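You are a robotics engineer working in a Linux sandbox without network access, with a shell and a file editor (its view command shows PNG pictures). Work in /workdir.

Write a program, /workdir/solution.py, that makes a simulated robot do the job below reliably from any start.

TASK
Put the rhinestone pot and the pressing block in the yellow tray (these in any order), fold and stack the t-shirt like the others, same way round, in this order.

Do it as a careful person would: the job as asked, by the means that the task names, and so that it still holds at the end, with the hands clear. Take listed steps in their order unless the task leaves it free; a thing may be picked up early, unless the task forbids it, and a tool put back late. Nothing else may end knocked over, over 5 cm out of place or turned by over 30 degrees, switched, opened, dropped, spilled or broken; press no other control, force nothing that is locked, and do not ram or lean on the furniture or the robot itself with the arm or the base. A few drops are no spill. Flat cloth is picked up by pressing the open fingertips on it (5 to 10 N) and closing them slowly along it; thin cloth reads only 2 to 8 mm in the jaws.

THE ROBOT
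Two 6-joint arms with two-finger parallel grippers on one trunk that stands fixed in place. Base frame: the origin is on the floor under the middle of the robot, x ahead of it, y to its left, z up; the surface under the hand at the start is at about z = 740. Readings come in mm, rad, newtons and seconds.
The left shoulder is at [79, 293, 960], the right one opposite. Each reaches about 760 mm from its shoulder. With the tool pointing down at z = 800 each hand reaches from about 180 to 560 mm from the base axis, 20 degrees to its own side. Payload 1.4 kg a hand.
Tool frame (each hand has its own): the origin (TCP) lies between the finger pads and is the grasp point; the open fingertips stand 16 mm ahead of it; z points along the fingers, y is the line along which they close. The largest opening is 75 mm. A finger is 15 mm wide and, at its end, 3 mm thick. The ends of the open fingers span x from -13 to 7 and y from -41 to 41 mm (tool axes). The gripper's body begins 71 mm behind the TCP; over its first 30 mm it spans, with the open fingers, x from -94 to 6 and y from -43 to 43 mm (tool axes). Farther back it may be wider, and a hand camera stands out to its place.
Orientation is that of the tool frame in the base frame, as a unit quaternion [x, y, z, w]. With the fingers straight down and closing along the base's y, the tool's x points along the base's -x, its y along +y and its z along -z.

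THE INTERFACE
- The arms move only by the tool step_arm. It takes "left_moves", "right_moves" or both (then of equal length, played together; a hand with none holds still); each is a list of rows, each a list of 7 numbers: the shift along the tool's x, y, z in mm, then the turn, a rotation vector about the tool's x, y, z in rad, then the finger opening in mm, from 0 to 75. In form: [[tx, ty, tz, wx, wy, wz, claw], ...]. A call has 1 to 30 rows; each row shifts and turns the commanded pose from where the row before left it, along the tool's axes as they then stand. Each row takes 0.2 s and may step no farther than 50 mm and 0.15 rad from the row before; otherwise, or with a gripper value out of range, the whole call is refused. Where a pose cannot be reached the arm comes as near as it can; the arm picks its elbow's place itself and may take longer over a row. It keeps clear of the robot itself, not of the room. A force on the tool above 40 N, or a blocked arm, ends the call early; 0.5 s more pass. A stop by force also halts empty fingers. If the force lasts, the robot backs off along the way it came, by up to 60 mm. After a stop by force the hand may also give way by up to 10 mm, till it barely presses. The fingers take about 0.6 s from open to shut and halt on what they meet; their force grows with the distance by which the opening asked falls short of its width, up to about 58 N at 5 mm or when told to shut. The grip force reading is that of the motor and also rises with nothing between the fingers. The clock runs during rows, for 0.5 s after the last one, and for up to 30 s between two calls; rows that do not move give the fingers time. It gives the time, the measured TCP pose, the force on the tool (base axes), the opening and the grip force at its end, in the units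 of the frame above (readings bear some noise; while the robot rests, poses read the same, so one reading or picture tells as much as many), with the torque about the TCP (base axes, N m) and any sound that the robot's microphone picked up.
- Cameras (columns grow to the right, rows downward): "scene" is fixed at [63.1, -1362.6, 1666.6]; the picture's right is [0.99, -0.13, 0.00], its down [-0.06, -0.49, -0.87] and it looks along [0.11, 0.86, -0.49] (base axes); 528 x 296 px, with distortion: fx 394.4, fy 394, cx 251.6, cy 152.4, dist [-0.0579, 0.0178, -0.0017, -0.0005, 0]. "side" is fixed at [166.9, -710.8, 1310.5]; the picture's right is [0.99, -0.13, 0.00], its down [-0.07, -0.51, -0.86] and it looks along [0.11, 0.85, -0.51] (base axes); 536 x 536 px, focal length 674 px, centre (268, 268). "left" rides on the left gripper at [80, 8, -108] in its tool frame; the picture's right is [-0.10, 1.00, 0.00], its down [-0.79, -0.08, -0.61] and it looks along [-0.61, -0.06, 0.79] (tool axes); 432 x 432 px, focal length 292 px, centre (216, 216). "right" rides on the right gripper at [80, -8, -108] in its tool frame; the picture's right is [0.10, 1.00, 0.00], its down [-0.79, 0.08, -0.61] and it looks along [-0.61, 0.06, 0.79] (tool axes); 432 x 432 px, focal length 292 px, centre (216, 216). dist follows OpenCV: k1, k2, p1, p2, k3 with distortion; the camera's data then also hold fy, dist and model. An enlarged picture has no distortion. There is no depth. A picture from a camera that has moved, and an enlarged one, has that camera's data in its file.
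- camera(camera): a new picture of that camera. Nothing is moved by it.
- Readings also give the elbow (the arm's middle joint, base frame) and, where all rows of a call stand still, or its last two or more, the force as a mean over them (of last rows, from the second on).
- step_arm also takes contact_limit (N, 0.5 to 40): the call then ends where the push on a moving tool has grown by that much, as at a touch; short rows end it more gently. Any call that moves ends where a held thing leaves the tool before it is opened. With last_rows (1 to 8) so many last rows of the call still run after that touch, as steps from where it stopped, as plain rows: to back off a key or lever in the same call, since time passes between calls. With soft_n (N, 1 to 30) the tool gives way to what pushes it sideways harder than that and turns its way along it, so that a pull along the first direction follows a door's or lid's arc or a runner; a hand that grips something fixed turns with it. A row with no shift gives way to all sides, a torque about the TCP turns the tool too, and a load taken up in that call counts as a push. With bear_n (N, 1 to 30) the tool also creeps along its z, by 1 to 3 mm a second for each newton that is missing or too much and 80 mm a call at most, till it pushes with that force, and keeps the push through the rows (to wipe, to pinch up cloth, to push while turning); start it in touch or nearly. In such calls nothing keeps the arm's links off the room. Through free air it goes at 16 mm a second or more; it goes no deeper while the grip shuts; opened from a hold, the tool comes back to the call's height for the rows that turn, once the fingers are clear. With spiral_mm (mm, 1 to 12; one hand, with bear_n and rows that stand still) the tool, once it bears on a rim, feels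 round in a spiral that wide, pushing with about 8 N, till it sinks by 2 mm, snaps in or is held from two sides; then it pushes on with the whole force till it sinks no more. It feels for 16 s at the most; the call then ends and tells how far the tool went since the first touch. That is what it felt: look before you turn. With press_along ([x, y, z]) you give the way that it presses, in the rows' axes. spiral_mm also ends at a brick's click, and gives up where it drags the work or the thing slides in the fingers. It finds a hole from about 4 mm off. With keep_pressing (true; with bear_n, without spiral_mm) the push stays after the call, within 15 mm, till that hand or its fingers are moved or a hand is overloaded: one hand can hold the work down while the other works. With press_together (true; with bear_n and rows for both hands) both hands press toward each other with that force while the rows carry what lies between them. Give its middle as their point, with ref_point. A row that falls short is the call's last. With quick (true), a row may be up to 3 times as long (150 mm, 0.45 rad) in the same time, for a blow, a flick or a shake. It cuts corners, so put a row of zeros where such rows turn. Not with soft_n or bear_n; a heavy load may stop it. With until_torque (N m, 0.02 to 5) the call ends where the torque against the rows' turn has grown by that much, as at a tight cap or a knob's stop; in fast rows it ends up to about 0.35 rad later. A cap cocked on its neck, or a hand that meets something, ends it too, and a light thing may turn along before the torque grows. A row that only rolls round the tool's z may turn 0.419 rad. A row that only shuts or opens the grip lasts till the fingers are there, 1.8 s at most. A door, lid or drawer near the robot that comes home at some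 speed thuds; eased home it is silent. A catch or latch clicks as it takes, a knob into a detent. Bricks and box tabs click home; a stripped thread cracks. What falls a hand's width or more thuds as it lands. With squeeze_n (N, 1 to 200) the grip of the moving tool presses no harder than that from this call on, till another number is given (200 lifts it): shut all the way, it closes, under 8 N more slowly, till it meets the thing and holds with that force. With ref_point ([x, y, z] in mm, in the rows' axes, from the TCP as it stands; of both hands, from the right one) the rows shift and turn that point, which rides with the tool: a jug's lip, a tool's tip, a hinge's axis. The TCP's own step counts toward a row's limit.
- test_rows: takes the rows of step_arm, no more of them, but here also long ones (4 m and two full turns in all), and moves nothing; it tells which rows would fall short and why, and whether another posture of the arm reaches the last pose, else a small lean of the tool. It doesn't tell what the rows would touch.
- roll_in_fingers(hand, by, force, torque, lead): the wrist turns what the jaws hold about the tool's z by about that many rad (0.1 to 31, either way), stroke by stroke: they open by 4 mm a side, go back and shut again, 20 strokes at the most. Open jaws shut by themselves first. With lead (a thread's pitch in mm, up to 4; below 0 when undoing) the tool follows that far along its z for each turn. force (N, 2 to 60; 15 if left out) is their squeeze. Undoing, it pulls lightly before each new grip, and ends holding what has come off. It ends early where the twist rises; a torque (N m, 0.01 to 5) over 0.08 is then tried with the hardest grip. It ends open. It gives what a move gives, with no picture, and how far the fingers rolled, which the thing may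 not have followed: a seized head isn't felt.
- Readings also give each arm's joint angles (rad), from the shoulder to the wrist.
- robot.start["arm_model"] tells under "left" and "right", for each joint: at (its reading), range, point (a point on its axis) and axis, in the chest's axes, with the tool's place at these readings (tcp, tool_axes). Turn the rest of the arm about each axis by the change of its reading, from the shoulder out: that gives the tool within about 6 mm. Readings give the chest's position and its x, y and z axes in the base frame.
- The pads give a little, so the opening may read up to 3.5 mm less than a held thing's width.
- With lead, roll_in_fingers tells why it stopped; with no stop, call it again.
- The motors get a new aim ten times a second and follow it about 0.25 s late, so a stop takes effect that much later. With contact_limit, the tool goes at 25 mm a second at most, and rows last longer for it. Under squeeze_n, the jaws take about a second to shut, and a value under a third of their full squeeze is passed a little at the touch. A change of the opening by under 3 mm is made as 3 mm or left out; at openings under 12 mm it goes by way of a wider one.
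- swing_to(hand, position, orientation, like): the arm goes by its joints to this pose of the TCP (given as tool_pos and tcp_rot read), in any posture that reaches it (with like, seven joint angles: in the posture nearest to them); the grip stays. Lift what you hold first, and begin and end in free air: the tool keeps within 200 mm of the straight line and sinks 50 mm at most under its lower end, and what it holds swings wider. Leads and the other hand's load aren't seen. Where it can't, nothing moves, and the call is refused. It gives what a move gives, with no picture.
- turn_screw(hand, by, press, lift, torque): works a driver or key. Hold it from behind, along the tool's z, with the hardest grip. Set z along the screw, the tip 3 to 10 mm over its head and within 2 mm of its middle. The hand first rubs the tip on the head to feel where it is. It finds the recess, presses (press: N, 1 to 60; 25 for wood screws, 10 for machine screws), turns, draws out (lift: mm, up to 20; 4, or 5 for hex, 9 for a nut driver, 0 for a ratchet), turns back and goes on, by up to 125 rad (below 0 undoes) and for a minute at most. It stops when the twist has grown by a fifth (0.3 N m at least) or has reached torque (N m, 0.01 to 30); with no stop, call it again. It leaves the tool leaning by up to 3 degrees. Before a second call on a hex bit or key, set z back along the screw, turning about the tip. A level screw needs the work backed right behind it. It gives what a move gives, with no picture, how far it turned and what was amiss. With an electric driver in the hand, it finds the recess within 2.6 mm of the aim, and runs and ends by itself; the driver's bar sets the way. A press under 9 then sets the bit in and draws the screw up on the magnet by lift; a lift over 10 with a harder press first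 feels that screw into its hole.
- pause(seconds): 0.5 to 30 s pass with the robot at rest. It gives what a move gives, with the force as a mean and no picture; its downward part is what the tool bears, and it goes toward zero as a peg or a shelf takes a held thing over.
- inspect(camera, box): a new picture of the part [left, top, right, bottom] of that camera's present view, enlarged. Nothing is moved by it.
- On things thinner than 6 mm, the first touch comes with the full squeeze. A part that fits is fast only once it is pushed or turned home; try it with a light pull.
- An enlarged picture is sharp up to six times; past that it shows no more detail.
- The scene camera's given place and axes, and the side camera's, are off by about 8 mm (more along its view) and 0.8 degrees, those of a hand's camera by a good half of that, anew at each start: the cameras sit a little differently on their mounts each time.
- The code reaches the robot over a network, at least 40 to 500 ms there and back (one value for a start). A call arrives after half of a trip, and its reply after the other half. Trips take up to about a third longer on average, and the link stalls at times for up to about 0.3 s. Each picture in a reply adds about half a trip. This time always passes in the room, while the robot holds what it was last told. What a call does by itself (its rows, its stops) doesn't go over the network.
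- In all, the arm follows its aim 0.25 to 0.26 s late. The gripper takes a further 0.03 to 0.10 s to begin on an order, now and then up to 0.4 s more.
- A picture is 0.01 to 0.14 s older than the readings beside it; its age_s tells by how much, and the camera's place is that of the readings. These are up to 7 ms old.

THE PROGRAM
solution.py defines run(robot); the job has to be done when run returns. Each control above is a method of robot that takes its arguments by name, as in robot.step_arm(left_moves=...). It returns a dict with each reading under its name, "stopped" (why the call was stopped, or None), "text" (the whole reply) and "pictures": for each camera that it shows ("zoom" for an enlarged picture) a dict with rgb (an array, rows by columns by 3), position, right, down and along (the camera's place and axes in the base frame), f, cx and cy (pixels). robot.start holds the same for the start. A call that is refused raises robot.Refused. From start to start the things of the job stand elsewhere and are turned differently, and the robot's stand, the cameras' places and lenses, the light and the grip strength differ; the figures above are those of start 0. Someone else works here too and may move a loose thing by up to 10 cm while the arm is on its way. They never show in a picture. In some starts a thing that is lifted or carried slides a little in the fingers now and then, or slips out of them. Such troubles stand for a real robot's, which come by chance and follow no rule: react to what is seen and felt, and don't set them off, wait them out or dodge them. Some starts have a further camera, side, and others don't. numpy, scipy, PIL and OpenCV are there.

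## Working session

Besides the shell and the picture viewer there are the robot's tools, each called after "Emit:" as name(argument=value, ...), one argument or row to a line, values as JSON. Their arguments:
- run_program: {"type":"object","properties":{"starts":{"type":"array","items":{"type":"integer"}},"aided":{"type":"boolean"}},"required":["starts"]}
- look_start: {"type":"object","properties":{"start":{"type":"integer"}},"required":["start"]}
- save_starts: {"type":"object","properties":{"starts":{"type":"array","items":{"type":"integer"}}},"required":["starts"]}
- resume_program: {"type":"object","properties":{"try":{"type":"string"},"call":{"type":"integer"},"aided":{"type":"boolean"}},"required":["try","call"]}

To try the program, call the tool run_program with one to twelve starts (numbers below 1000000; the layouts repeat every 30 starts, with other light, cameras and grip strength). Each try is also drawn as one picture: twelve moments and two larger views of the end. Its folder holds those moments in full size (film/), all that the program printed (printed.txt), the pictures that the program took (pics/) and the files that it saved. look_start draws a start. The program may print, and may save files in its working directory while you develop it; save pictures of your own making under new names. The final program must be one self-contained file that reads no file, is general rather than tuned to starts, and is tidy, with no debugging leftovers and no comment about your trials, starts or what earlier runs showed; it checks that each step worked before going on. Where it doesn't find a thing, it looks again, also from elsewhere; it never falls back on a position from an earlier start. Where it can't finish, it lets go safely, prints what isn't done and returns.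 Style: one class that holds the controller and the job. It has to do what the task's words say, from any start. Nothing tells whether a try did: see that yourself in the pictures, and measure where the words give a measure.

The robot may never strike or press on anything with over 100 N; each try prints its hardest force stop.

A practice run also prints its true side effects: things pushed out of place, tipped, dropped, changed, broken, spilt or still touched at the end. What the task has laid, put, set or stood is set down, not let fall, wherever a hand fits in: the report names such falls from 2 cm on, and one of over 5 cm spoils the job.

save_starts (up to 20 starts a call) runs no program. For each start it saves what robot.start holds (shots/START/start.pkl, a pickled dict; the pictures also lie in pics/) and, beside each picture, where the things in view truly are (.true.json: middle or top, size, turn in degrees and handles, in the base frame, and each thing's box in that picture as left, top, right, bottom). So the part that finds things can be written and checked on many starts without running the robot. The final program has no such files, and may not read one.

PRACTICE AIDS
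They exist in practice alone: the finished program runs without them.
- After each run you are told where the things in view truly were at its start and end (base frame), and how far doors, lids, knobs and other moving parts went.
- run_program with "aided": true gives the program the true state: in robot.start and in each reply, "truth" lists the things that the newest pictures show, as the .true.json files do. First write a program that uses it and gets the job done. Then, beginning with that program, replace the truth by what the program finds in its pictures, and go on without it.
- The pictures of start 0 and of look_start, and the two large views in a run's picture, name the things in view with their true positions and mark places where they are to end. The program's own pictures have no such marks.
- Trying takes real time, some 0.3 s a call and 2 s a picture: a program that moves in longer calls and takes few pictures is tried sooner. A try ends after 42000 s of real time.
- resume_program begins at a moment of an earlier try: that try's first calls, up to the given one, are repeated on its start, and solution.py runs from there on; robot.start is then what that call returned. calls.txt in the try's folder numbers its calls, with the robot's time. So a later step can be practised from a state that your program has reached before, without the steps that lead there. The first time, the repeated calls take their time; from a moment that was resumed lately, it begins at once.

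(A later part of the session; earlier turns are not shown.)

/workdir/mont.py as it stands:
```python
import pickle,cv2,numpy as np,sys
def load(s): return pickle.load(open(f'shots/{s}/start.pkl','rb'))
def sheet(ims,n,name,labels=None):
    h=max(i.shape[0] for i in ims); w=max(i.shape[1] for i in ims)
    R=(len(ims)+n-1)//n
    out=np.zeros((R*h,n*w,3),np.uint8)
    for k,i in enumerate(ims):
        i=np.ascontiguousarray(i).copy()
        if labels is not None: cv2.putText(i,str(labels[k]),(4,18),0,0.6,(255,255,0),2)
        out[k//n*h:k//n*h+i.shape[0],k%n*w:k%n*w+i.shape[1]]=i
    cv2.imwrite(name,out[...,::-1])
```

```bash
cd /workdir && sed -n 541,810p job.py
```

```text
        """Fit joint offsets, camera mounts and the shirt's pose to its outline in all views."""
        points, normals = outline_points(SHIRT)
        tree = cKDTree(np.c_[points, 30 * normals])
        edges = [[e[::max(1, len(e) // 90)] for e in self.cloth_edges(v)] for v in views]
        spread = np.r_[rad([0.7, 0.8, 1.2, 2.5, 2.0, 3.0]), 3, 3, 8, rad([0.5, 0.5, 0.5])]
        spread = np.r_[spread, spread, 60, 60, 0.15]

        def unpack(x):
            x = x * spread
            errors = dict(left=x[:12], right=x[12:24])
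            return errors, shirt + x[24:], [self.locate(v, errors[v["hand"]]) for v in views]

        def pair(x, gate):
            _, pose, located = unpack(x)
            pairs = []
            for view, (edge, outside) in zip(located, edges):
                a, b = (local(ground(view, e, TABLE + 3), pose) for e in (edge, outside))
                distance, index = tree.query(np.c_[a, 30 * (b - a) / np.linalg.norm(b - a, axis=1)[:, None]])
                pairs.append((edge[distance < gate], index[distance < gate]))
            return pairs

        def misfit(x, pairs):
            errors, pose, located = unpack(x)
            gaps = []
            for view, (edge, index) in zip(located, pairs):
                seen = ground(view, edge, TABLE + 3)
                gap = ((local(seen, pose) - points[index]) * normals[index]).sum(1)
                gaps.append(gap * view["f"] / np.linalg.norm(seen - view["position"], axis=1))
            return np.concatenate(gaps), errors

        def residual(x, pairs, scale):
            gaps, errors = misfit(x, pairs)
            parts = [x, np.sign(gaps) * np.sqrt(np.log1p((gaps / scale) ** 2)) * 0.6]
            for hand in tips:
                view = self.mounted(next(v for v in views if v["hand"] == hand), errors[hand])
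                parts.append((project(view, FINGERTIPS) - tips[hand]).ravel() / 1.2)
            return np.concatenate(parts)

        x = np.zeros(27)
        for gate, scale in ((70, 15), (50, 10), (35, 6), (25, 3), (18, 2), (15, 1.5)):
            pairs = pair(x, gate)
            x = least_squares(residual, x, args=(pairs, scale), max_nfev=5).x
        self.error, pose, _ = unpack(x)
        return pose, float(np.median(np.abs(misfit(x, pairs)[0])))

    def survey(self):
        """Find the flat shirt, and learn from it where the hands and their cameras truly are."""
        views = [self.view(hand, self.robot.start["pictures"][hand]) for hand in HANDS]
        for x, y in ((300, -50), (360, -130), (360, 30)):
            self.travel({"left": ([x, y + 250, 985], tool(rad(-25)), 75), "right": ([x, y - 250, 985], tool(rad(15)), 75)})
            views += [self.look(hand) for hand in HANDS]
            for hand in HANDS:
                self.hidden[hand] = self.find_fingers([v for v in views if v["hand"] == hand])[0]
            shirt, score = self.match(views, "shirt")
            if score < 0.3:
                continue
            tips = {}
            for hand, side in SIDE.items():
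                for u, v, yaw, z in ((250, 170, 15, 1130), (150, 120, -75, 1050), (330, 60, -35, 1100), (290, 190, -20, 980)):
                    views += self.peek(hand, placed([u, side * v], shirt), rad(yaw * side), z)
                self.hidden[hand], tips[hand] = self.find_fingers([v for v in views if v["hand"] == hand])
            self.shirt, misfit = self.calibrate(views, tips, shirt)
            self.note("shirt", self.shirt.round(3), "misfit", round(misfit, 2))  # dev
            if misfit < 2:
                x, y = self.shirt[:2] + CORNER
                self.blocks["back wall"] = np.array([x + 500, y, 0]), (500, 3000), 3000
                self.blocks["side wall"] = np.array([x, y + 500, 0]), (3000, 500), 3000
                self.corner = np.array([x, y])
                return
        raise RuntimeError("the t-shirt was not found")

    def seek(self, name, hand, spots, radius, height, good):
        """Look at one spot after the other till the thing is found, then at the thing itself from a height."""
        for spot in spots:
            views = self.peek(hand, spot)
            pose, score = self.match(views, name, spot, radius)
            if score > 0.28 and (score < good + 0.1 or norm(pose[:2] - spot[:2]) > 70):
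                views = self.peek(hand, pose, height=height)
                pose, score = self.match(views, name, pose, 110)
            if score > good:
                return pose, views
        raise RuntimeError(f"the {name} was not found")

    def find(self, name):
        """The tray or one of the loose things."""
        spots = [placed(spot, self.shirt) for spot in ((180, 330), (100, 470), (100, 200), (330, 430), (320, 150))]
        self.seen[name] = self.seek(name, "left", [self.seen.get(name, spots[0]), *spots], 260, 1020, 0.5)[0]

    def find_pile(self, name, spots, radius):
        """The pose of the pile, or of the stack that it is with the t-shirt on it, and its outline."""
        pose, views = self.seek(name, "right", spots, radius, 1130, 0.42)
        self.mosaic(views, pose, PILE_TOP + 10 + 20 * (name == "stack"), 200, name)  # dev
        edge = self.rim(views, *(TABLE + np.array(LOOKS[name][2]) - 2))
        return align(edge, FOLDED, pose), edge

    # ---- the tray

    def in_tray(self, name):
        corners = oblong(*2 * LOOSE[name][0]) if name == "block" else LID
        return (np.abs(local(placed(corners, self.seen[name]), self.seen["tray"])) < TRAY - 2).all()

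    def slot(self, name, height):
        return np.r_[placed([LOOSE[name][1], 0], self.seen["tray"]), TABLE + height]

    def strain(self, place, axes):
        """By how many mm and degrees the left hand falls short of a pose."""
        q, fault = self.arrange({"left": (place, axes)}, self.home(["left"]), turning=200)
        return fault + np.degrees(norm(rotvec(self.fingertips("left", q["left"])[1].T @ axes)))

    def plan_grip(self, name, opening):
        """Tool axes to take the thing with, clear of its neighbours, and axes to set it down with."""
        thing, tray = self.seen[name], self.seen["tray"]
        place = np.r_[thing[:2], TABLE + 8]
        near = [(pose, LOOSE[other][0], TABLE + 37) for other, pose in self.seen.items() if other in LOOSE and other != name]
        near += [(np.r_[placed([0, side * (TRAY[1] - 3)], tray), tray[2]], (TRAY[0], 3), TABLE + 24) for side in (1, -1)]
        near += [(np.r_[placed([side * (TRAY[0] - 3), 0], tray), tray[2]], (3, TRAY[1]), TABLE + 24) for side in (1, -1)]
        fingers = np.array([(x, side * (opening / 2 + 4), z) for side in (1, -1)
                            for x, z in ((10, 0), (-10, 0), (-27, -18), (-44, -36))])
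        takes = thing[2] + rad([0, 180]) if name == "block" else rad(np.arange(-120, 121, 30))
        puts = tray[2] + rad([0, 180] if name == "block" else [0, 25, -25, 180])
        options = []
        for tilt in rad([10, 20, 0, 30, -10, -20]):
            cost, put = min((self.strain(self.slot(name, 12), tool(yaw, tilt)) + 0.1 * k, yaw) for k, yaw in enumerate(puts))
            for yaw in takes:
                axes = tool(yaw, tilt)
                room = min(block_gap(block, place + fingers @ axes.T)[0].min() for block in near)
                options.append((cost + self.strain(place, axes) + max(0, 14 - room) + abs(tilt - 0.2) + abs(wrap(yaw - put)) / 3,
                                axes, tool(put, tilt)))
        self.note("grip cost", round(min(o[0] for o in options), 1))  # dev
        return min(options, key=lambda option: option[0])[1:]

    def carries(self, name):
        return abs(self.now["left_width"] - 2 * LOOSE[name][0][1]) < 8

    def settle(self, place, **options):
        """Bring the left fingertips to a place, and make up for what they stay off it."""
        done = self.line({"left": (place, None, None)}, step=12, rest=2, **options)
        off = place - self.pose("left")[0]
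        return done and (norm(off) < 4 or self.shift(["left"], np.clip(off, -8, 8) * 0.7, rest=2))

    def let_go(self, opening):
        self.jaws(["left"], opening, rest=1)
        self.shift(["left"], 45 * UP, step=15)
        self.shift(["left"], 60 * UP)

    def move_to_tray(self, name):
        """One attempt; whatever goes wrong, the hand ends open above the table."""
        opening = 2 * LOOSE[name][0][1] + 28
        for _ in range(4):
            before = self.seen[name]
            take, put = self.plan_grip(name, opening)
            self.travel({"left": (np.r_[before[:2], TABLE + 100], take, 75.0)})
            pose, score = self.match([self.look("left")], name, before, 130)
            if score < 0.45:
                return
            self.seen[name] = pose
            if norm(pose[:2] - before[:2]) < 20 and (name == "pot" or abs(wrap(pose[2] - before[2], np.pi)) < 0.2):
                break
        else:
            return
        if name == "block":
            take = rot(wrap(pose[2] - before[2], np.pi) * UP) @ take
        place = np.r_[pose[:2], TABLE + 9]
        self.line({"left": (place + 45 * UP, take, opening)}, step=20, rest=2)
        pose, score = self.match([self.look("left")], name, pose, 130)
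        if score > 0.35 and norm(pose[:2] - place[:2]) > 14:
            return self.shift(["left"], 60 * UP)
        if not self.settle(place) or self.pose("left")[0][2] > place[2] + 9:
            return self.let_go(opening)
        self.jaws(["left"], 0.0, rest=2, squeeze_n=16)
        self.shot("take", place, 150)  # dev
        height = self.pose("left")[0][2] - TABLE
        if not self.carries(name) or not self.shift(["left"], 44 * UP, step=15, rest=1):
            return self.let_go(opening)
        tray = self.seen["tray"]
        for _ in range(3):
            if not self.line({"left": (self.slot(name, height + 44), put, None)}, step=20, rest=2) or not self.carries(name):
                return self.let_go(opening)
            view = [self.look("left")]
            pose, score = self.match(view, "tray", tray, 140)
            if score < max(0.25, self.match(view, "tray", self.seen["tray"], 12)[1] + 0.15):
                break
            self.seen["tray"] = pose
            put = rot(wrap(pose[2] - tray[2], np.pi) * UP) @ put
            tray = pose
        self.settle(self.slot(name, height + 30))
        self.line({"left": (self.slot(name, height + 2), None, None)}, step=8, rest=2)
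        if self.pose("left")[0][2] > TABLE + height + 16:
            self.shift(["left"], 45 * UP, step=15)
            self.line({"left": (place + 44 * UP, take, None)}, step=20)
            self.settle(place)
        self.seen[name] = np.r_[self.pose("left")[0][:2], tray[2]]
        self.shot("put", self.slot(name, 0), 150)  # dev
        self.let_go(opening - 10)

    def fill_tray(self):
        for _ in range(9):
            for name in ("tray", *LOOSE):
                self.find(name)
            left = [name for name in LOOSE if not self.in_tray(name)]
            if not left:
                return
            self.move_to_tray(left[0])
        raise RuntimeError(f"the {left[0]} would not go in the tray")

    def tray_edge(self):
        return placed(oblong(*2 * TRAY), self.seen["tray"])[:, 1].min()

    # ---- the shirt

    def holds(self, hand):
        return self.now[hand + "_width"] > 0.9

    def pinch(self, grips, opening, thickness):
        """Pinch cloth of at least that thickness by its edge. grips gives each hand's (place for the
        inner finger, outward direction, tool axes); returns where the inner fingers came down."""
        caught, hands = {}, list(grips)
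        middle = np.mean([grip[0] for grip in grips.values()], 0)
        for deeper in (0, 12, 24):
            spots = {hand: grips[hand][0] + grips[hand][1] * (opening / 2 - deeper)
                     + np.clip(middle - grips[hand][0], -50, 50) * deeper / 100 for hand in hands}
            wishes = {hand: (np.r_[spots[hand], TABLE + 3], grips[hand][2]) for hand in hands}
            q = self.arrange(wishes, self.arrange(wishes, self.home(hands), 0.1, 400)[0], level=300)[0]
            axes = {hand: self.fingertips(hand, q[hand])[1] for hand in hands}

            def at(height):
                return {hand: (np.r_[spots[hand], TABLE + height + 10 * abs(axes[hand][2, 0])], axes[hand], opening)
                        for hand in hands}

            if deeper:
                self.line(at(35), step=15)
            else:
                self.travel(at(65), rest=0)
            push = 5 + deeper / 8
            self.line(at(12), step=20, rest=1)
            self.line(at(2), rows=3, rest=2, push=(0, push))
            caught.update({hand: self.pose(hand)[0][:2] - grips[hand][1] * opening / 2 for hand in hands})
            for _ in range(3):
                if self.jaws(hands, 0.0, rows=3, push=(push, push), squeeze_n=200):
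                    break
            self.shift(hands, 14 * UP, rows=2, rest=1)
            hands = [hand for hand in hands if not self.holds(hand) or deeper < 24 and self.now[hand + "_width"] < thickness]
            if not hands:
                return caught
            self.note("MISSED", hands)  # dev
            self.jaws(hands, opening)
            self.shift(hands, 25 * UP)
        raise RuntimeError("the cloth could not be pinched")

    def scan(self):
        """Views of the shirt from hem to collar."""
        views = self.peek("left", placed([130, 0], self.shirt)) + self.peek("right", placed([350, 0], self.shirt))
        self.mosaic(views, placed([220, 0], self.shirt))  # dev
        return views

    def turn_over(self, side, spots, crease, drag=0.0):
        """Pinch the shirt's edge at spots (along, across) and lay it over the crease, drawing the
        shirt toward that side by drag on the way."""
        out = heading(self.shirt[2] + side * np.pi / 2)
        places = {hand: placed([u, side * v], self.shirt) for hand, (u, v) in spots.items()}
        self.park(*HANDS)
        caught = self.pinch({hand: (place, out[:2], tool(self.shirt[2], rad(np.interp(place[0], [520, 630], [0, 25]))))
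                             for hand, place in places.items()}, 40.0, 1.35)
        hands = sorted(spots, key=lambda hand: spots[hand][0])
        start = {hand: self.goal(hand)[1] for hand in hands}
        held = {hand: local(caught[hand], self.shirt) * [1, side] for hand in hands}
        self.note("held", {h: p.round() for h, p in held.items()})  # dev
        self.shirt[:2] += np.mean([self.pose(hand)[0][:2] - caught[hand] for hand in hands], 0)

        def point(hand, across, height):
```

```bash
cd /workdir && sed -n 811,1100p job.py
```

```text
            return np.r_[placed([held[hand][0] + 5, side * across], self.shirt), TABLE + 4 + height]

        def arc(hand, angle):
            line = np.interp(held[hand][0], [0, 430], crease)
            radius = held[hand][1] - line
            return point(hand, line + radius * np.cos(angle), (0.75 * radius + 13) * np.sin(angle) + 9 * angle / np.pi)

        first = rad(30)
        if drag > 20:
            self.line({hand: (point(hand, 0.64 * v, 0.6 * v), start[hand], None) for hand, (_, v) in held.items()})
            self.shirt[:2] += drag * out[:2]
            self.line({hand: (point(hand, 0.784 * v, 0.6 * v), start[hand], None) for hand, (_, v) in held.items()},
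                      step=20, rest=1)
            first = rad(80)
        self.line({hand: (arc(hand, first), start[hand], None) for hand in hands}, rows=2)
        end = {hand: rot(heading(self.shirt[2]) * side * rad(30 * (SIDE[hand] != side))) @ start[hand] for hand in hands}
        self.follow({hand: [(arc(hand, first + (np.pi - first) * t), blend(start[hand], end[hand], min(1, 1.3 * t)), 0.0, 0.0)
                            for t in np.r_[np.linspace(0.1, 1, 10), 1]] for hand in hands})
        self.jaws(hands, 30.0)
        self.line({hand: (self.goal(hand)[0] + 9 * UP - 12 * out, start[hand], None) for hand in hands}, step=10)
        self.shift(hands, -28 * out, step=10)
        self.shift(hands, 45 * UP, back=45, step=25)
        self.park(*hands)

    def fold_side(self, side, crease, drag=0.0):
        """Fold one side in, and again what still sticks out; returns the cloth's outline."""
        own, nearest = HANDS[side < 0], max(35, 262 - self.shirt[0])
        self.turn_over(side, {own: (325, 222), OTHER[own]: (nearest, 135)}, crease, drag)
        for tries_left in range(3, -1, -1):
            edge = self.rim(self.scan(), TABLE + 4, TABLE + 9)
            if side > 0:
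                self.shirt = align(edge, SHIRT, self.shirt, 70)
            points = local(edge, self.shirt) * [1, side]
            points = points[(np.abs(points - [220, 0]) < [240, 275]).all(1)]
            spots = {}
            for hand, part in ((own, points[:, 0] > 235), (OTHER[own], points[:, 0] < 120)):
                if part.sum() > 30 and np.percentile(points[part, 1], 95) > crease.max() + 42:
                    u, v = points[part][points[part, 1] >= np.percentile(points[part, 1], 90)].mean(0)
                    spots[hand] = np.clip(u, nearest, 340), v - 28
            if not spots:
                self.note("left" if side > 0 else "right", (side * border(edge, self.shirt, 1, side, side * crease.mean(), (0, 430))).round(), self.shirt.round(2).tolist())  # dev
                return edge
            self.note("REFOLD", spots)  # dev
            beyond = max(placed([u, side * (v + 52)], self.shirt)[1] for u, v in spots.values()) - self.tray_edge()
            if tries_left and beyond > 0:
                self.draw([260, -105], [0, -beyond - 30], TABLE + 2)
            elif tries_left:
                self.turn_over(side, spots, crease)
        raise RuntimeError("a side of the t-shirt would not stay folded")

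    def rub(self, way, yaws, z):
        """Press the right hand's open fingers on cloth at height z, and take it along a way over the table."""
        self.park("left")
        self.travel({"right": (np.r_[way[0], z + 77], tool(yaws[0]), 75.0)}, rest=0)
        self.line({"right": (np.r_[way[0], z + 17], None, None)}, step=20, rest=1)
        self.line({"right": (np.r_[way[0], z], None, None)}, rows=4, rest=1, push=(0, 4))
        self.follow({"right": [(np.r_[p, z], tool(yaw), 75.0, 4.0) for p, yaw in zip(way, yaws)]})
        self.shift(["right"], 70 * UP, step=15)

    def draw(self, spot, by, z=TABLE + 6):
        """Draw the shirt over the table by a spot on it; the spot and the way are in the shirt's frame."""
        self.rub([placed(spot + np.multiply(by, t), self.shirt) for t in np.linspace(0, 1, 8)], [self.shirt[2]] * 8, z)
        self.shirt[:2] = placed(np.multiply(by, 0.87), self.shirt)

    def fold_sides(self):
        """Fold both sides in and leave the hem where both hands get at it; returns half its width."""
        self.shirt = align(self.rim(self.scan(), TABLE + 3, TABLE + 3), SHIRT, self.shirt)
        middle = min(-12, self.tray_edge() - 125)
        self.fold_side(1, self.V["crease"], middle - self.shirt[1])
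        if self.shirt[1] < middle - 45:
            self.draw([220, 35], [0, middle - self.shirt[1]])
            self.shirt = align(self.rim(self.scan(), TABLE + 4, TABLE + 9), SHIRT, self.shirt, 70)
        edge = self.fold_side(-1, self.V["crease"] + 6)
        for _ in range(3):
            self.shirt, length, sides = fit_folded(edge, self.shirt, 440)
            self.note("strip", self.shirt.round(2), round(length), sides.round().tolist())  # dev
            if length < 380 or np.abs(sides).max() > 125:
                raise RuntimeError("the t-shirt's sides are not folded straight")
            if self.shirt[0] > 236:
                return np.abs(sides[:, 0]).mean()
            self.draw([335, 0], [262 - self.shirt[0], 0])
            edge = self.rim(self.scan(), TABLE + 4, TABLE + 9)
        raise RuntimeError("the t-shirt's hem is too near to be pinched")

    def carry(self, pose, along, half, z, lean=(30, 30), pitch=0.0, **options):
        """Move both hands, half a span to each side of a point of the line pose."""
        nod = rot(-heading(pose[2] + np.pi / 2) * rad(pitch))
        done = self.line({hand: (np.r_[placed([along, side * half], pose), z], nod @ tool(pose[2] - side * np.pi / 2, rad(tilt)), None)
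                          for (hand, side), tilt in zip(SIDE.items(), lean)}, **options)
        if not (done and all(self.holds(hand) for hand in HANDS)):
            raise RuntimeError("the cloth slipped out of the fingers")

    def pinch_edge(self, pose, half, bite, opening, thickness):
        """Pinch both corners of the edge whose middle is at pose, with the cloth ahead of it;
        returns how far along and across that pose each hand has taken it."""
        self.park(*HANDS)
        facing = wrap(pose[2], np.pi)
        sign = round(np.cos(pose[2] - facing))
        caught = self.pinch({hand: (placed([bite, sign * side * half], pose), -heading(pose[2])[:2],
                                    tool(facing - side * np.pi / 2, rad(30))) for hand, side in SIDE.items()},
                            opening, thickness)
        return np.array([(local(caught[hand], pose)[0], local(self.pose(hand)[0], pose)[1]) for hand in HANDS]).T

    def unroll(self, way):
        """Let go of an edge, and stroke out the roll that the pinch has left in it."""
        self.jaws(HANDS, 30.0)
        self.shift(HANDS, 4 * UP + 30 * way, step=10)
        self.shift(HANDS, 15 * UP + 25 * way, back=45, step=20)
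        self.shift(HANDS, 50 * UP)
        self.park(*HANDS)

    def halve(self, half):
        """Lay the hem over the collar, with the shirt drawn nearer on the way."""
        bite, half = np.abs(self.pinch_edge(self.shirt, max(54, half - 28), 33, 41.0, 1.35)).mean(1) + [0, 3]
        self.carry(self.shirt, bite + 10, half, TABLE + 74)
        self.shirt[:2] += heading(self.shirt[2])[:2] * (145 - self.shirt[0])
        self.carry(self.shirt, bite + 80, half, TABLE + 174, step=20, rest=1)
        line = np.r_[placed([0, 5], self.shirt), self.shirt[2]]
        self.carry(line, 250, half, TABLE + 169)
        self.carry(line, 350, half, TABLE + 109)
        self.carry(line, 443 - bite, half, TABLE + 26, step=25, rest=1)
        self.unroll(heading(self.shirt[2]))
        return np.r_[placed([225, 0], self.shirt), self.shirt[2]]

    def find_packet(self, pose):
        """The halved shirt whose fold's middle is about at pose: that pose, and half the fold's width."""
        for hand in ("right", "left"):
            views = self.peek(hand, placed([110, 0], pose))
            self.mosaic(views, placed([110, 0], pose), TABLE + 10, 200, 'pack')  # dev
            with suppress(RuntimeError):
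                edge = self.rim(views, TABLE + 4, TABLE + 14)
                packet, length, sides = fit_folded(edge, pose, 220)
                self.note("packet", packet[:2].round(), np.degrees(packet[2]).round(), round(length), sides.round().tolist())  # dev
                if abs(length - 225) < 45:
                    return packet, np.abs(sides[:, 0]).mean()
        raise RuntimeError("the t-shirt is not folded in half")

    def spin(self, packet, angle):
        """Turn the packet on the table under the open fingers, and leave it next to the tray."""
        start = placed([105, 0], packet)
        turn = wrap(angle - packet[2] + np.pi / 2) - np.pi / 2
        turn = turn - 2 * np.pi * (turn > np.pi / 2)
        turn += np.sign(turn) * rad(12)
        end = np.array([435.0, min(35, self.tray_edge() - 118)])
        wide = np.array([440.0, min(0, self.tray_edge() - 155)]) if abs(turn) > 1 else end
        shares = np.linspace(0, 1, 30)
        way = np.array([np.interp(shares, [0, 0.2, 0.8, 1], axis) for axis in np.array([start, wide, wide, end]).T]).T
        self.rub(way, rad(32) + turn * (shares - 0.5), TABLE + 8)
        return np.r_[end - 105 * heading(angle)[:2], angle]

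    def shove(self, pile, goal):
        """Slide the pile to a pose on its left or right: far with open fingers, or a little with shut ones."""
        turn = goal[2] - pile[2]
        along, across = local(goal, pile + [0, 0, turn / 2])
        side, count = np.sign(across), int(abs(across) / 8) + 1
        poses = [pile]
        for _ in range(count):
            step = placed([along / count, across / count], poses[-1] + [0, 0, turn / count / 2])
            poses.append(np.r_[step, poses[-1][2] + turn / count])
        opening, limit = (75.0, 45) if abs(across) > 130 else (2.0, 78)
        offset = np.clip((82 ** 2 * turn - side * 95 * along) / across, -limit, limit)

        def at(pose, gap, height):
            place = placed([offset, -side * (103 + gap)], pose)
            return np.r_[place, TABLE + height], tool(min(pose[2] - side * np.pi / 2, self.yaw_limit(place)), rad(-2)), opening

        self.note("shove", pile[:2].round(), np.degrees(pile[2]).round(), goal[:2].round(), np.degrees(goal[2]).round(), round(offset))  # dev
        self.park("left")
        self.travel({"right": at(pile, 32, 130)}, rest=0)
        self.line({"right": at(pile, 32, 7)}, step=20, rest=1, level=300)
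        self.line({"right": at(pile, 0, 7)}, step=10, level=300)
        self.follow({"right": [(*at(pose, 0, 7), 0.0) for pose in [*poses[1:], poses[-1], poses[-1]]]}, level=300)
        self.shot("pushed", goal, 220)  # dev
        reached = min(poses, key=lambda pose: norm(at(pose, 0, 7)[0] - self.goal("right")[0]))
        self.line({"right": at(reached, 32, 14)}, step=12, level=300)
        self.line({"right": at(reached, 38, 140)}, level=300)
        return reached

    def yaw_limit(self, place):
        """How far to the left the right hand can turn over a place."""
        return bearing(place - self.model["right"]["points"][0, :2]) + self.model["right"]["limits"][5, 1] - 0.05

    def fetch_pile(self, pile, y):
        """Slide the pile to that y, ending nearly square to the robot and within both hands' reach."""
        for _ in range(5):
            way = y - pile[1]
            if way < 25:
                return pile
            angle = pile[2] + np.clip(0.15 - pile[2], -way / 650, way / 650)
            x = np.clip(410, *(pile[0] - way * np.tan((pile[2] + angle) / 2 + rad([12, -12]))))
            pile = self.find_pile("pile", [self.shove(pile, np.array([x, y, angle])), pile], 110)[0]
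        raise RuntimeError("the pile would not slide")

    def stack(self, packet, half, pile):
        """Hang the packet from its fold and lay it on the pile from the far edge on, collar up."""
        bites, sides = self.pinch_edge(packet, half - 23, 43, 59.0, 3.2)
        self.shot("grip", packet, 260)  # dev
        half = np.abs(sides).mean() + 4
        skew = rad(3) + (bites[1] - bites[0]) / (2 * half)
        self.note("bites", bites.round(), sides.round(), "skew", np.degrees(skew).round(1))  # dev
        here = np.r_[placed([bites.mean() / 2, sides.mean()], packet), packet[2] + np.pi]
        line = np.r_[placed([0, 86 * skew - sides.mean()], pile), pile[2] + skew]
        for along, height in ((-30, 58), (-90, 148), (-110, 260)):
            self.carry(here, along, half, PILE_TOP + height)
        self.shot("hang", placed([-110, 0], here), 200, 930)  # dev
        for along, across, height, lean, pitch in LAYING:
            self.carry(np.r_[placed([0, across], line), line[2]], along, half, PILE_TOP + height, lean, pitch, step=20, rest=1)
            self.shot("lay", pile, 230, 860)  # dev
        self.unroll(-heading(line[2]))

    def return_pile(self, name, pile, home):
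        """Slide the pile back to where it stood; returns its pose and its outline."""
        spots = [pile, home]
        for tries_left in range(4, -1, -1):
            seen, edge = self.find_pile(name, spots, 130)
            if tries_left < 4 or name == "pile" or norm(seen[:2] - pile[:2]) > 45:
                pile = seen
            self.note("pile at", pile[:2].round(), np.degrees(pile[2]).round(), "home", home[:2].round(), np.degrees(home[2]).round())  # dev
            way = local(pile, home)[1]
            if way < 22 or not tries_left:
                break
            goal = home
            if way > 150:
                angle = min(home[2], self.yaw_limit(placed([0, 160], home)) - np.pi / 2)
                if home[2] - angle > rad(6):
                    goal = np.r_[placed([0, 50 + 90 * (home[2] - angle)], np.r_[home[:2], (home[2] + angle) / 2]), angle]
            spots = [self.shove(pile, goal), pile]
        if norm(pile[:2] - home[:2]) > 48 or abs(pile[2] - home[2]) > rad(28):
            raise RuntimeError("the pile is not back in its place")
        return pile, edge

    def fold_and_stack(self):
        spots = [placed(spot, self.shirt) for spot in ((200, -390), (200, -550), (380, -450))]
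        self.mark("stowed", spots=spots)  # dev
        half = self.fold_sides()
        self.mark("strip", spots=spots, half=half)  # dev
        packet = self.find_packet(self.halve(half))[0]
        self.mark("halved", packet=packet, spots=spots)  # dev
        home = self.find_pile("pile", spots, 170)[0]
        for _ in range(3):
            packet = self.find_packet(self.spin(packet, np.pi))[0]
            if abs(wrap(packet[2] - np.pi)) < rad(18):
                break
        else:
            raise RuntimeError("the t-shirt would not turn round")
        name, pile = "pile", home
        try:
            pile = self.fetch_pile(home, placed([110, 0], packet)[1] - 240)
            self.mark("ready", packet=packet, pile=pile, place=home)  # dev
            self.stack(*self.find_packet(packet), pile)
            name = "stack"
        finally:
            self.release()
            pile, edge = self.return_pile(name, pile, home)
        beyond = (np.abs(local(edge, pile)) - [115, 95]).max(1)
        self.note("beyond", np.percentile(beyond[beyond < 100], [50, 90, 97]).round())  # dev
        if np.percentile(beyond[beyond < 100], 97) > 25:
            raise RuntimeError("the t-shirt hangs over the edge of the pile")

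    # ---- the job

    def release(self):
        """Lower whatever is still held, let it go and move the hands out of the way."""
        shut = [hand for hand in HANDS if self.width[hand] < 1]
        if shut:
            drop = max(0.0, min(self.pose(hand)[0][2] for hand in shut) - PILE_TOP - 25)
            self.shift(shut, -drop * UP, step=20)
            self.jaws(shut, 60.0)
        self.park(*sorted(HANDS, key=lambda hand: self.goal(hand)[0][0]))

    def work(self):
        steps = [(self.survey, "finding the t-shirt"), (self.fill_tray, "putting the pot and the block in the tray"),
                 (self.fold_and_stack, "folding and stacking the t-shirt")]
        try:
            while steps:
                steps[0][0]()
                steps.pop(0)
        except (RuntimeError, self.robot.Refused) as trouble:
            print(f"Not done: {'; '.join(text for _, text in steps)} ({trouble}).")
        with suppress(RuntimeError, self.robot.Refused):
            self.release()


def run(robot):
    Job(robot).work()
```

```bash
cd /workdir && cat dev.py t.py && ls runs | tail -30 && cat ev.py && cat c14.py && cat c12.py
```

```text
import time,pickle,os,re,inspect,traceback
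START=int(re.search(r'start(\d+)',os.getcwd()).group(1)) if 'start' in os.getcwd() else 0
def ypr(R):
    z=R[:,2]; return np.degrees([np.arctan2(-R[0,1],R[1,1]),np.arctan2(z[0],-z[2]),np.arctan2(z[1],-z[2])]).round().astype(int)
class Dev(Job):
    shots=True
    def setup(s,robot):
        s.t0=time.time(); s.f=open('log.txt','w'); s.n=0; s.truth=robot.start.get('truth',[]); s.robot=robot; s.count=0
    def __init__(s,robot):
        s.setup(robot); s.cams=robot.start['pictures']; super().__init__(robot)
    def note(s,*a):
        if a[0]=='TROUBLE': a=('TROUBLE',[l for l in a[1].split('\n') if not l.startswith(('left_','right_','chest','clock','left joints','right joints'))])
        print('  ',*a,file=s.f,flush=True)
    def caller(s):
        return ([f.function for f in inspect.stack(0)[2:9] if f.function not in('follow','line','travel','send','run','<module>','shift','jaws','scan','<dictcomp>')]+[''])[0]
    def send(s,tracks,**k):
        goal={h:s.fingertips(h,t[-1][0]) for h,t in tracks.items()}
        ok=super().send(tracks,**k)
        for h in tracks:
            p,R=s.pose(h); F=np.array(s.now.get(h+'_mean force',s.now[h+'_ft_force']))
            print(f"[{time.time()-s.t0:.0f}s c{s.now['clock']}] {s.caller()} {h[0]} p{p.round(0)} err{(p-goal[h][0]).round(0)} ypr{ypr(R)} F{F.round(1)} w{s.now[h+'_width']} g{s.now[h+'_finger_force']}".replace('. ',' ').replace('.]',']'),file=s.f,flush=True)
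        return ok
    def look(s,hand):
        r=s.robot.camera(camera=hand); s.truth=r.get('truth',s.truth); s.n+=1
        v=s.view(hand,r['pictures'][hand])
        pickle.dump(dict(v,rgb=r['pictures'][hand]['rgb'],truth=s.truth,hidden=s.hidden.get(hand)),open(f'v{s.n:02d}_{hand}.pkl','wb'))
        return v
    dropped=False
    def line(s,t,**k):
        if s.V.get('slip') and not s.dropped and k=={'rows':2} and inspect.stack(0)[1].function=='turn_over':
            s.dropped=True; s.note('TEST: letting the sleeve go'); s.jaws(['left'],40.,rest=2); s.shift(['left'],20*UP); s.jaws(['left'],0.,rest=2)
        return super().line(t,**k)
    def mark(s,tag,**k):
        s.note('MARK',tag,'clock',s.now['clock'])
        pickle.dump(dict({n:v for n,v in s.__dict__.items() if n in ('model','error','hidden','shirt','seen','blocks','joints','aim','drag','width','cams','corner')},**k),open(f'{tag}.pkl','wb'))
    def logtruth(s):
        for t in s.truth:
            if t['name']=='teal t-shirt': s.note('TRUTH',t['centre'],'neck',t.get('neck'),'top',t['top_z'],'open',t['lies_open'])
        P=[(t['centre'][:2],t['yaw']+90) for t in s.truth if t['name'].startswith('folded')]
        if P: s.note('TRUTH pile',P)
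    def where(s,T):
        S=[t for t in T if t['name']=='teal t-shirt']; P=sorted([t for t in T+s.truth if t['name'].startswith('folded')],key=lambda t:-t['centre'][2])
        if S and P:
            pose=np.r_[P[0]['centre'][:2],rad(P[0]['yaw']+90)]; f=lambda p:'%d,%d,%d'%(*local(p,pose),p[2]-782)
            s.note('WHERE hands',*[f(s.pose(h)[0]) for h in HANDS],'neck',f(S[0]['neck']),'hem',*map(f,S[0]['own_corners'][:2]),'slv',*map(f,S[0]['own_corners'][2:]))
    def shot(s,tag,at,r=330,z=780):
        if not s.shots: return
        c='side' if 'side' in s.cams else 'scene'; pic=s.cams[c]
        q=(np.r_[at[:2],z]-pic['position'])@np.array([pic['right'],pic['down'],pic['along']]).T
        u=np.array([pic['cx'],pic['cy']])+pic['f']*q[:2]/q[2]; k=pic['f']*r/q[2]; H,W=pic['rgb'].shape[:2]
        try: rep=s.robot.inspect(camera=c,box=[int(max(0,u[0]-k)),int(max(0,u[1]-k)),int(min(W,u[0]+k)),int(min(H,u[1]+k))])
        except Exception as e: return
        if tag in('hang','lay'): s.where(rep.get('truth',[]))
        s.n+=1; cv2.imwrite(f's{s.n:02d}_{tag}.png',rep['pictures']['zoom']['rgb'][...,::-1])
    def mosaic(s,views,spot,z=748,r=280,tag='scan'):
        if not views: return
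        X,Y=np.meshgrid(spot[0]+np.arange(r,-r,-1.),spot[1]+np.arange(r,-r,-1.),indexing='ij'); tot=0;cnt=1e-9
        for v in views:
            px=np.nan_to_num(project(v,np.stack([X,Y,X*0+z],-1)),nan=-9).astype(np.float32)
            w=cv2.distanceTransform(np.pad(~s.hidden[v['hand']],1).astype(np.uint8),cv2.DIST_L2,3)[1:-1,1:-1]**4
            w=cv2.remap(w,px,None,cv2.INTER_LINEAR)[...,None]; tot=tot+w*cv2.remap(v['rgb'],px,None,cv2.INTER_CUBIC); cnt=cnt+w
        im=(tot/cnt).clip(0,255).astype(np.uint8)
        for k in range(-250,251,50):
            for j in range(-250,251,50): cv2.circle(im,(r+k,r+j),1,(255,0,0),-1)
        s.n+=1; s.count+=1; cv2.imwrite(f"t{s.n:02d}_{tag}.png",im[...,::-1]); s.logtruth()
def resumed(robot,folder,tag):
    d=Dev.__new__(Dev); d.setup(robot)
    d.__dict__.update(pickle.load(open(f'/workdir/runs/{folder}/{tag}.pkl','rb')))
    d.now=robot.pause(seconds=0.5)
    for h in HANDS: d.width[h]=min(75.,d.now[h+'_width']); d.anchor(h)
    return d
def pop():
    import fcntl
    with open('/workdir/queue.txt','r+') as f:
        fcntl.flock(f,fcntl.LOCK_EX); L=f.read().strip().split('\n'); f.seek(0); f.truncate(); f.write('\n'.join(L[1:])+'\n')
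    return eval('dict('+L[0]+')')
STARTS=[145,148,149,150,151,152,153,154,156,157,159,160]
def run(robot):
    k=STARTS.index(START)
    Dev.V=dict(crease=np.array([(80.,90.),(87.,88.)][k%2]))
    d=Dev(robot); d.note(Dev.V)
    try: d.work()
    except Exception: d.note(traceback.format_exc()); print('CRASH')
025_start70
025_start78
025_start79
025_start92
025_start96
025_start97
026_start115
026_start116
026_start118
026_start119
026_start122
026_start123
026_start126
026_start127
026_start129
026_start133
026_start140
026_start78
027_start145
027_start148
027_start149
027_start150
027_start151
027_start152
027_start153
027_start154
027_start156
027_start157
027_start159
027_start160
import pickle,glob,sys,numpy as np
from job import *
np.set_printoptions(suppress=True,linewidth=200)
run=int(sys.argv[1])
def L(d): return [pickle.load(open(f,'rb'))['truth'] for f in sorted(glob.glob(d+'/v*.pkl'))]
for d in sorted(glob.glob(f'runs/{run:03d}_*'),key=lambda d:int(d.split('start')[1].split('_')[0])):
    Ts=L(d); out=d.split('start')[1]; last=None; offs=[]
    for T in Ts:
        P=sorted([t for t in T if t['name'].startswith('folded')],key=lambda t:-t['centre'][2]); S=[t for t in T if t['name']=='teal t-shirt']
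        if len(P)==2:
            pose=np.r_[P[0]['centre'][:2],rad(P[0]['yaw']+90)]; o=tuple(local(P[1]['centre'],pose).round().astype(int).tolist())
            if not offs or offs[-1]!=o: offs.append(o)
            if S and S[0]['centre'][2]>770 and (last is None or '-l' in sys.argv): last=(S[0],pose)
    if last:
        s,pose=last; f=lambda p:' '.join(f"{a:.0f}" for a in [*local(p,pose),p[2]-782])
        out+=f" ctr({f(s['centre'])}) neck({f(s['neck'])}) top{s['top_z']-782:.0f} op{s['lies_open']} C "+'|'.join(f(c) for c in s['corners'])+' hem '+'|'.join(f(c) for c in s['own_corners'][:2])
    print(out,offs if '-o' in sys.argv else '')
import glob,re,sys,pickle,numpy as np
from job import *
np.set_printoptions(suppress=True,linewidth=220)
num=lambda s:[float(x) for x in re.findall(r'-?\d+\.?\d*(?:e[+-]?\d+)?',s)]
CR={23:(96,87),24:(98,84),25:(94,86),26:(94,86)}
R=[]
for run in map(int,sys.argv[1:]):
  for d in sorted(glob.glob(f'runs/{run:03d}_*')):
    L=open(d+'/log.txt').read().split('\n')
    if any('TEST' in l or 'REFOLD' in l for l in L): continue
    cr=CR.get(run) or num(L[0] if 'crease' in L[0] else [l for l in L if 'crease' in l][0])[:2]
    sh=num([l for l in L if l.startswith('   shirt')][0]); lf=num([l for l in L if l.startswith('   left [')][0])
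    i=[k for k,l in enumerate(L) if l.startswith('   held')][0]; h=num(L[i]); w=num(L[i-2].split(' w')[-1])[0] if ' l p' in L[i-2] else num(L[i-1].split(' w')[-1])[0]
    T=[l for l in L[i:i+16] if 'turn_over l' in l]
    k=[n for n,l in enumerate(T) if num(l.split(' w')[-1])[0]>20][0]
    land=num(T[k-1].split('turn_over l')[1])[:6]
    tr=[num(l) for l in L[i:] if l.startswith('   TRUTH [')][0]
    pose=np.array(lf[2:5]); 
    R.append([run,int(d.split('start')[1]),*sh[:2],lf[0]-cr[0],lf[1]-cr[1],lf[3],np.degrees(lf[4]),placed([430,0],pose)[1],tr[4],h[3],w*10,land[1],land[2],land[4],local(land[:2],pose)[1]])
R=np.array(R); R=R[np.lexsort((R[:,3],np.round(R[:,2]/50)))]
print('run start x0 cy | dL(h) dL(s) | y ang neckY(fit) neckY(true) heldv w landY landZ errY landV')
for r in R: print(' '.join('%5.0f'%x for x in r))
print(R.mean(0).round(),R.std(0).round(),np.corrcoef(R.T)[5].round(2),sep='\n')
import glob,re,sys,pickle,numpy as np
from job import *
np.set_printoptions(suppress=True,linewidth=220)
num=lambda s:[float(x) for x in re.findall(r'-?\d+\.?\d*(?:e[+-]?\d+)?',s)]
R=[]
print('start  left(h,s) | strip: neck hem w | dAng | pack0: neck hem | pack-1: neck hem | hang neck hem | end neck hem')
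for run in sys.argv[1:]:
  for d in sorted(glob.glob(f'runs/{int(run):03d}_*')):
    L=open(d+'/log.txt').read().split('\n')
    if any('TEST' in l or 'REFOLD' in l for l in L): continue
    fs=sorted(glob.glob(d+'/[vt]*'),key=lambda f:int(f.split('/')[-1][1:].split('_')[0]))
    tr={}; last=None
    for f in fs:
        if f.endswith('.pkl'):
            S=[t for t in pickle.load(open(f,'rb'))['truth'] if t['name']=='teal t-shirt']
            if S: last=S[0]
        else: tr.setdefault(f.split('_')[-1][:-4],[]).append(last)
    left=num([l for l in L if l.startswith('   left [')][0])[:2]
    st=num([l for l in L if l.startswith('   strip')][-1]); sp=np.array(st[:3])
    P=[num(l.split('neck')[0]) for l in L if l.startswith('   packet')]; pp=[np.r_[p[:2],rad(p[2])] for p in P]
    v=lambda S,pose:(local(S['neck'],pose)[1],np.mean([local(c,pose)[1] for c in S['own_corners'][:2]]))
    W=[num(l) for l in L if 'WHERE' in l]; w=W[1]; mid=(w[1]+w[4])/2; e=W[-1]
    a=v(tr['scan'][-1],sp); b=v(tr['pack'][0],pp[0]); c=v(tr['pack'][-1],pp[-1])
    r=[*left,*a,st[5]-st[7],np.degrees(pp[0][2]-sp[2]),*b,*c,-(w[7]-mid),-((w[10]+w[13])/2-mid),-e[7],-(e[10]+e[13])/2]
    R.append(r); print(d[5:].ljust(13),np.round(r).astype(int))
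R=np.array(R); print(' '*13,R.mean(0).round(),'\n',' '*12,R.std(0).round())
print(np.corrcoef(R.T)[-2].round(2))
```

```bash
cd /workdir && python ev.py 27 -l 2>&1 | head -80; grep -c MISSED runs/02[567]_*/log.txt | grep -v ':0'; grep -B2 -A6 MISSED runs/027_start148/log.txt | cut -c1-200
```

```text
145 ctr(-21 6 13) neck(89 -13 9) top33 op0.26 C 82 86 16|-122 73 15|-114 -73 17|104 -67 7 hem 70 53 8|91 -23 7 
148 ctr(-25 -2 14) neck(88 29 1) top41 op0.28 C -124 70 26|-114 -78 17|101 -93 9|84 85 1 hem 42 36 3|73 -62 6 
149 ctr(-18 6 14) neck(100 4 1) top37 op0.27 C 91 92 5|-118 82 18|-114 -75 19|97 -77 6 hem 77 63 3|58 -10 16 
150 ctr(-10 3 12) neck(112 -8 1) top35 op0.28 C 99 93 6|-109 79 25|-104 -78 20|111 -89 6 hem 59 29 3|70 -56 13 
151 ctr(-3 2 12) neck(113 -1 1) top34 op0.3 C -101 87 20|-102 -76 13|98 -111 -1|104 99 12 hem 88 59 4|81 -47 3 
152 ctr(1 0 13) neck(114 -0 0) top37 op0.29 C -99 78 19|-101 -77 25|95 -108 -2|105 100 10 hem 90 62 5|85 -60 5 
153 ctr(-26 6 13) neck(85 20 1) top34 op0.25 C 55 102 15|-133 68 21|-106 -83 10|93 -69 16 hem 71 44 5|80 -16 4 
154 ctr(-16 -3 13) neck(98 -8 1) top35 op0.26 C -117 70 28|-111 -74 21|95 -98 9|85 82 6 hem 68 32 6|54 -63 15 
156 ctr(-14 -3 12) neck(95 -4 3) top31 op0.28 C 83 96 12|-113 82 18|-109 -83 8|88 -103 9 hem 73 30 9|85 -54 14 
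157 ctr(-22 -0 13) neck(94 -27 1) top37 op0.27 C 89 83 9|-122 77 17|-122 -73 16|82 -106 1 hem 60 30 2|48 -44 14 
159 ctr(-5 1 13) neck(105 -31 1) top35 op0.28 C -100 74 13|-107 -72 28|90 -109 -6|107 77 13 hem 70 42 8|76 -19 5 
160 ctr(-1 2 13) neck(115 -5 -1) top32 op0.27 C 103 95 5|-99 82 15|-102 -72 14|106 -96 -3 hem 78 30 7|89 -28 4 
runs/025_start78/log.txt:1
runs/025_start92/log.txt:1
runs/027_start148/log.txt:1
[2159s c380.1] pinch l p[556  37 757] err[-3 -3 -4] ypr[-95  -3 -31] F[ 2.2 -0.2  0.1] w2.6 g51.8
[2159s c380.1] pinch r p[543 -76 764] err[-4  8  3] ypr[85  2 32] F[-0.8 -0.2  1.3] w4.8 g51.9
   MISSED ['left']
[2189s c381.4] pinch l p[556  37 759] err[-3 -3 -2] ypr[-95  -3 -31] F[ 3  -1.2 -0.2] w58.5 g0.1
[2207s c382.2] pinch l p[558  35 779] err[-0 -5 -7] ypr[-95  -2 -31] F[ 1.7 -1   0.1] w58.5 g0.0
[2226s c383.2] pinch l p[540  40 769] err[ -6   5 -11] ypr[-95  -5 -30] F[ 3.5 -0.5  0.1] w58.5 g0.1
[2253s c384.6] pinch l p[544  37 757] err[-2  2  0] ypr[-95  -4 -30] F[0.8 0.8 0.8] w58.5 g0.5
[2292s c386.3] pinch l p[541  39 746] err[-4  5 -1] ypr[-95  -4 -29] F[ 1   1.2 10.4] w58.5 g0.0
[2432s c393.1] pinch l p[536  39 745] err[-10   4  -2] ypr[-94  -5 -29] F[-1.8  1.5  9.1] w7.0 g37.0
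```

```bash
cd /workdir && python st.py 27 330 4 'stack:-1' && ls runs/027_start148 | head -80
```

```text
calls.txt
film
film.png
halved.pkl
log.txt
pics
printed.txt
ready.pkl
s19_take.png
s21_put.png
s28_take.png
s30_put.png
s50_pushed.png
s55_grip.png
s56_hang.png
s57_lay.png
s58_lay.png
s59_lay.png
s60_lay.png
s61_lay.png
s62_lay.png
s65_pushed.png
solution.py
stowed.pkl
strip.pkl
t37_scan.png
t40_scan.png
t43_scan.png
t45_pack.png
t47_pile.png
t49_pack.png
t52_pile.png
t54_pack.png
t64_stack.png
t67_stack.png
v01_left.pkl
v02_right.pkl
v03_left.pkl
v04_left.pkl
v05_left.pkl
v06_left.pkl
v07_right.pkl
v08_right.pkl
v09_right.pkl
v10_right.pkl
v11_left.pkl
v12_left.pkl
v13_left.pkl
v14_left.pkl
v15_left.pkl
v16_left.pkl
v17_left.pkl
v18_left.pkl
v20_left.pkl
v22_left.pkl
v23_left.pkl
v24_left.pkl
v25_left.pkl
v26_left.pkl
v27_left.pkl
v29_left.pkl
v31_left.pkl
v32_left.pkl
v33_left.pkl
v34_left.pkl
v35_left.pkl
v36_right.pkl
v38_left.pkl
v39_right.pkl
v41_left.pkl
v42_right.pkl
v44_right.pkl
v46_right.pkl
v48_right.pkl
v51_right.pkl
v53_right.pkl
v63_right.pkl
v66_right.pkl
```

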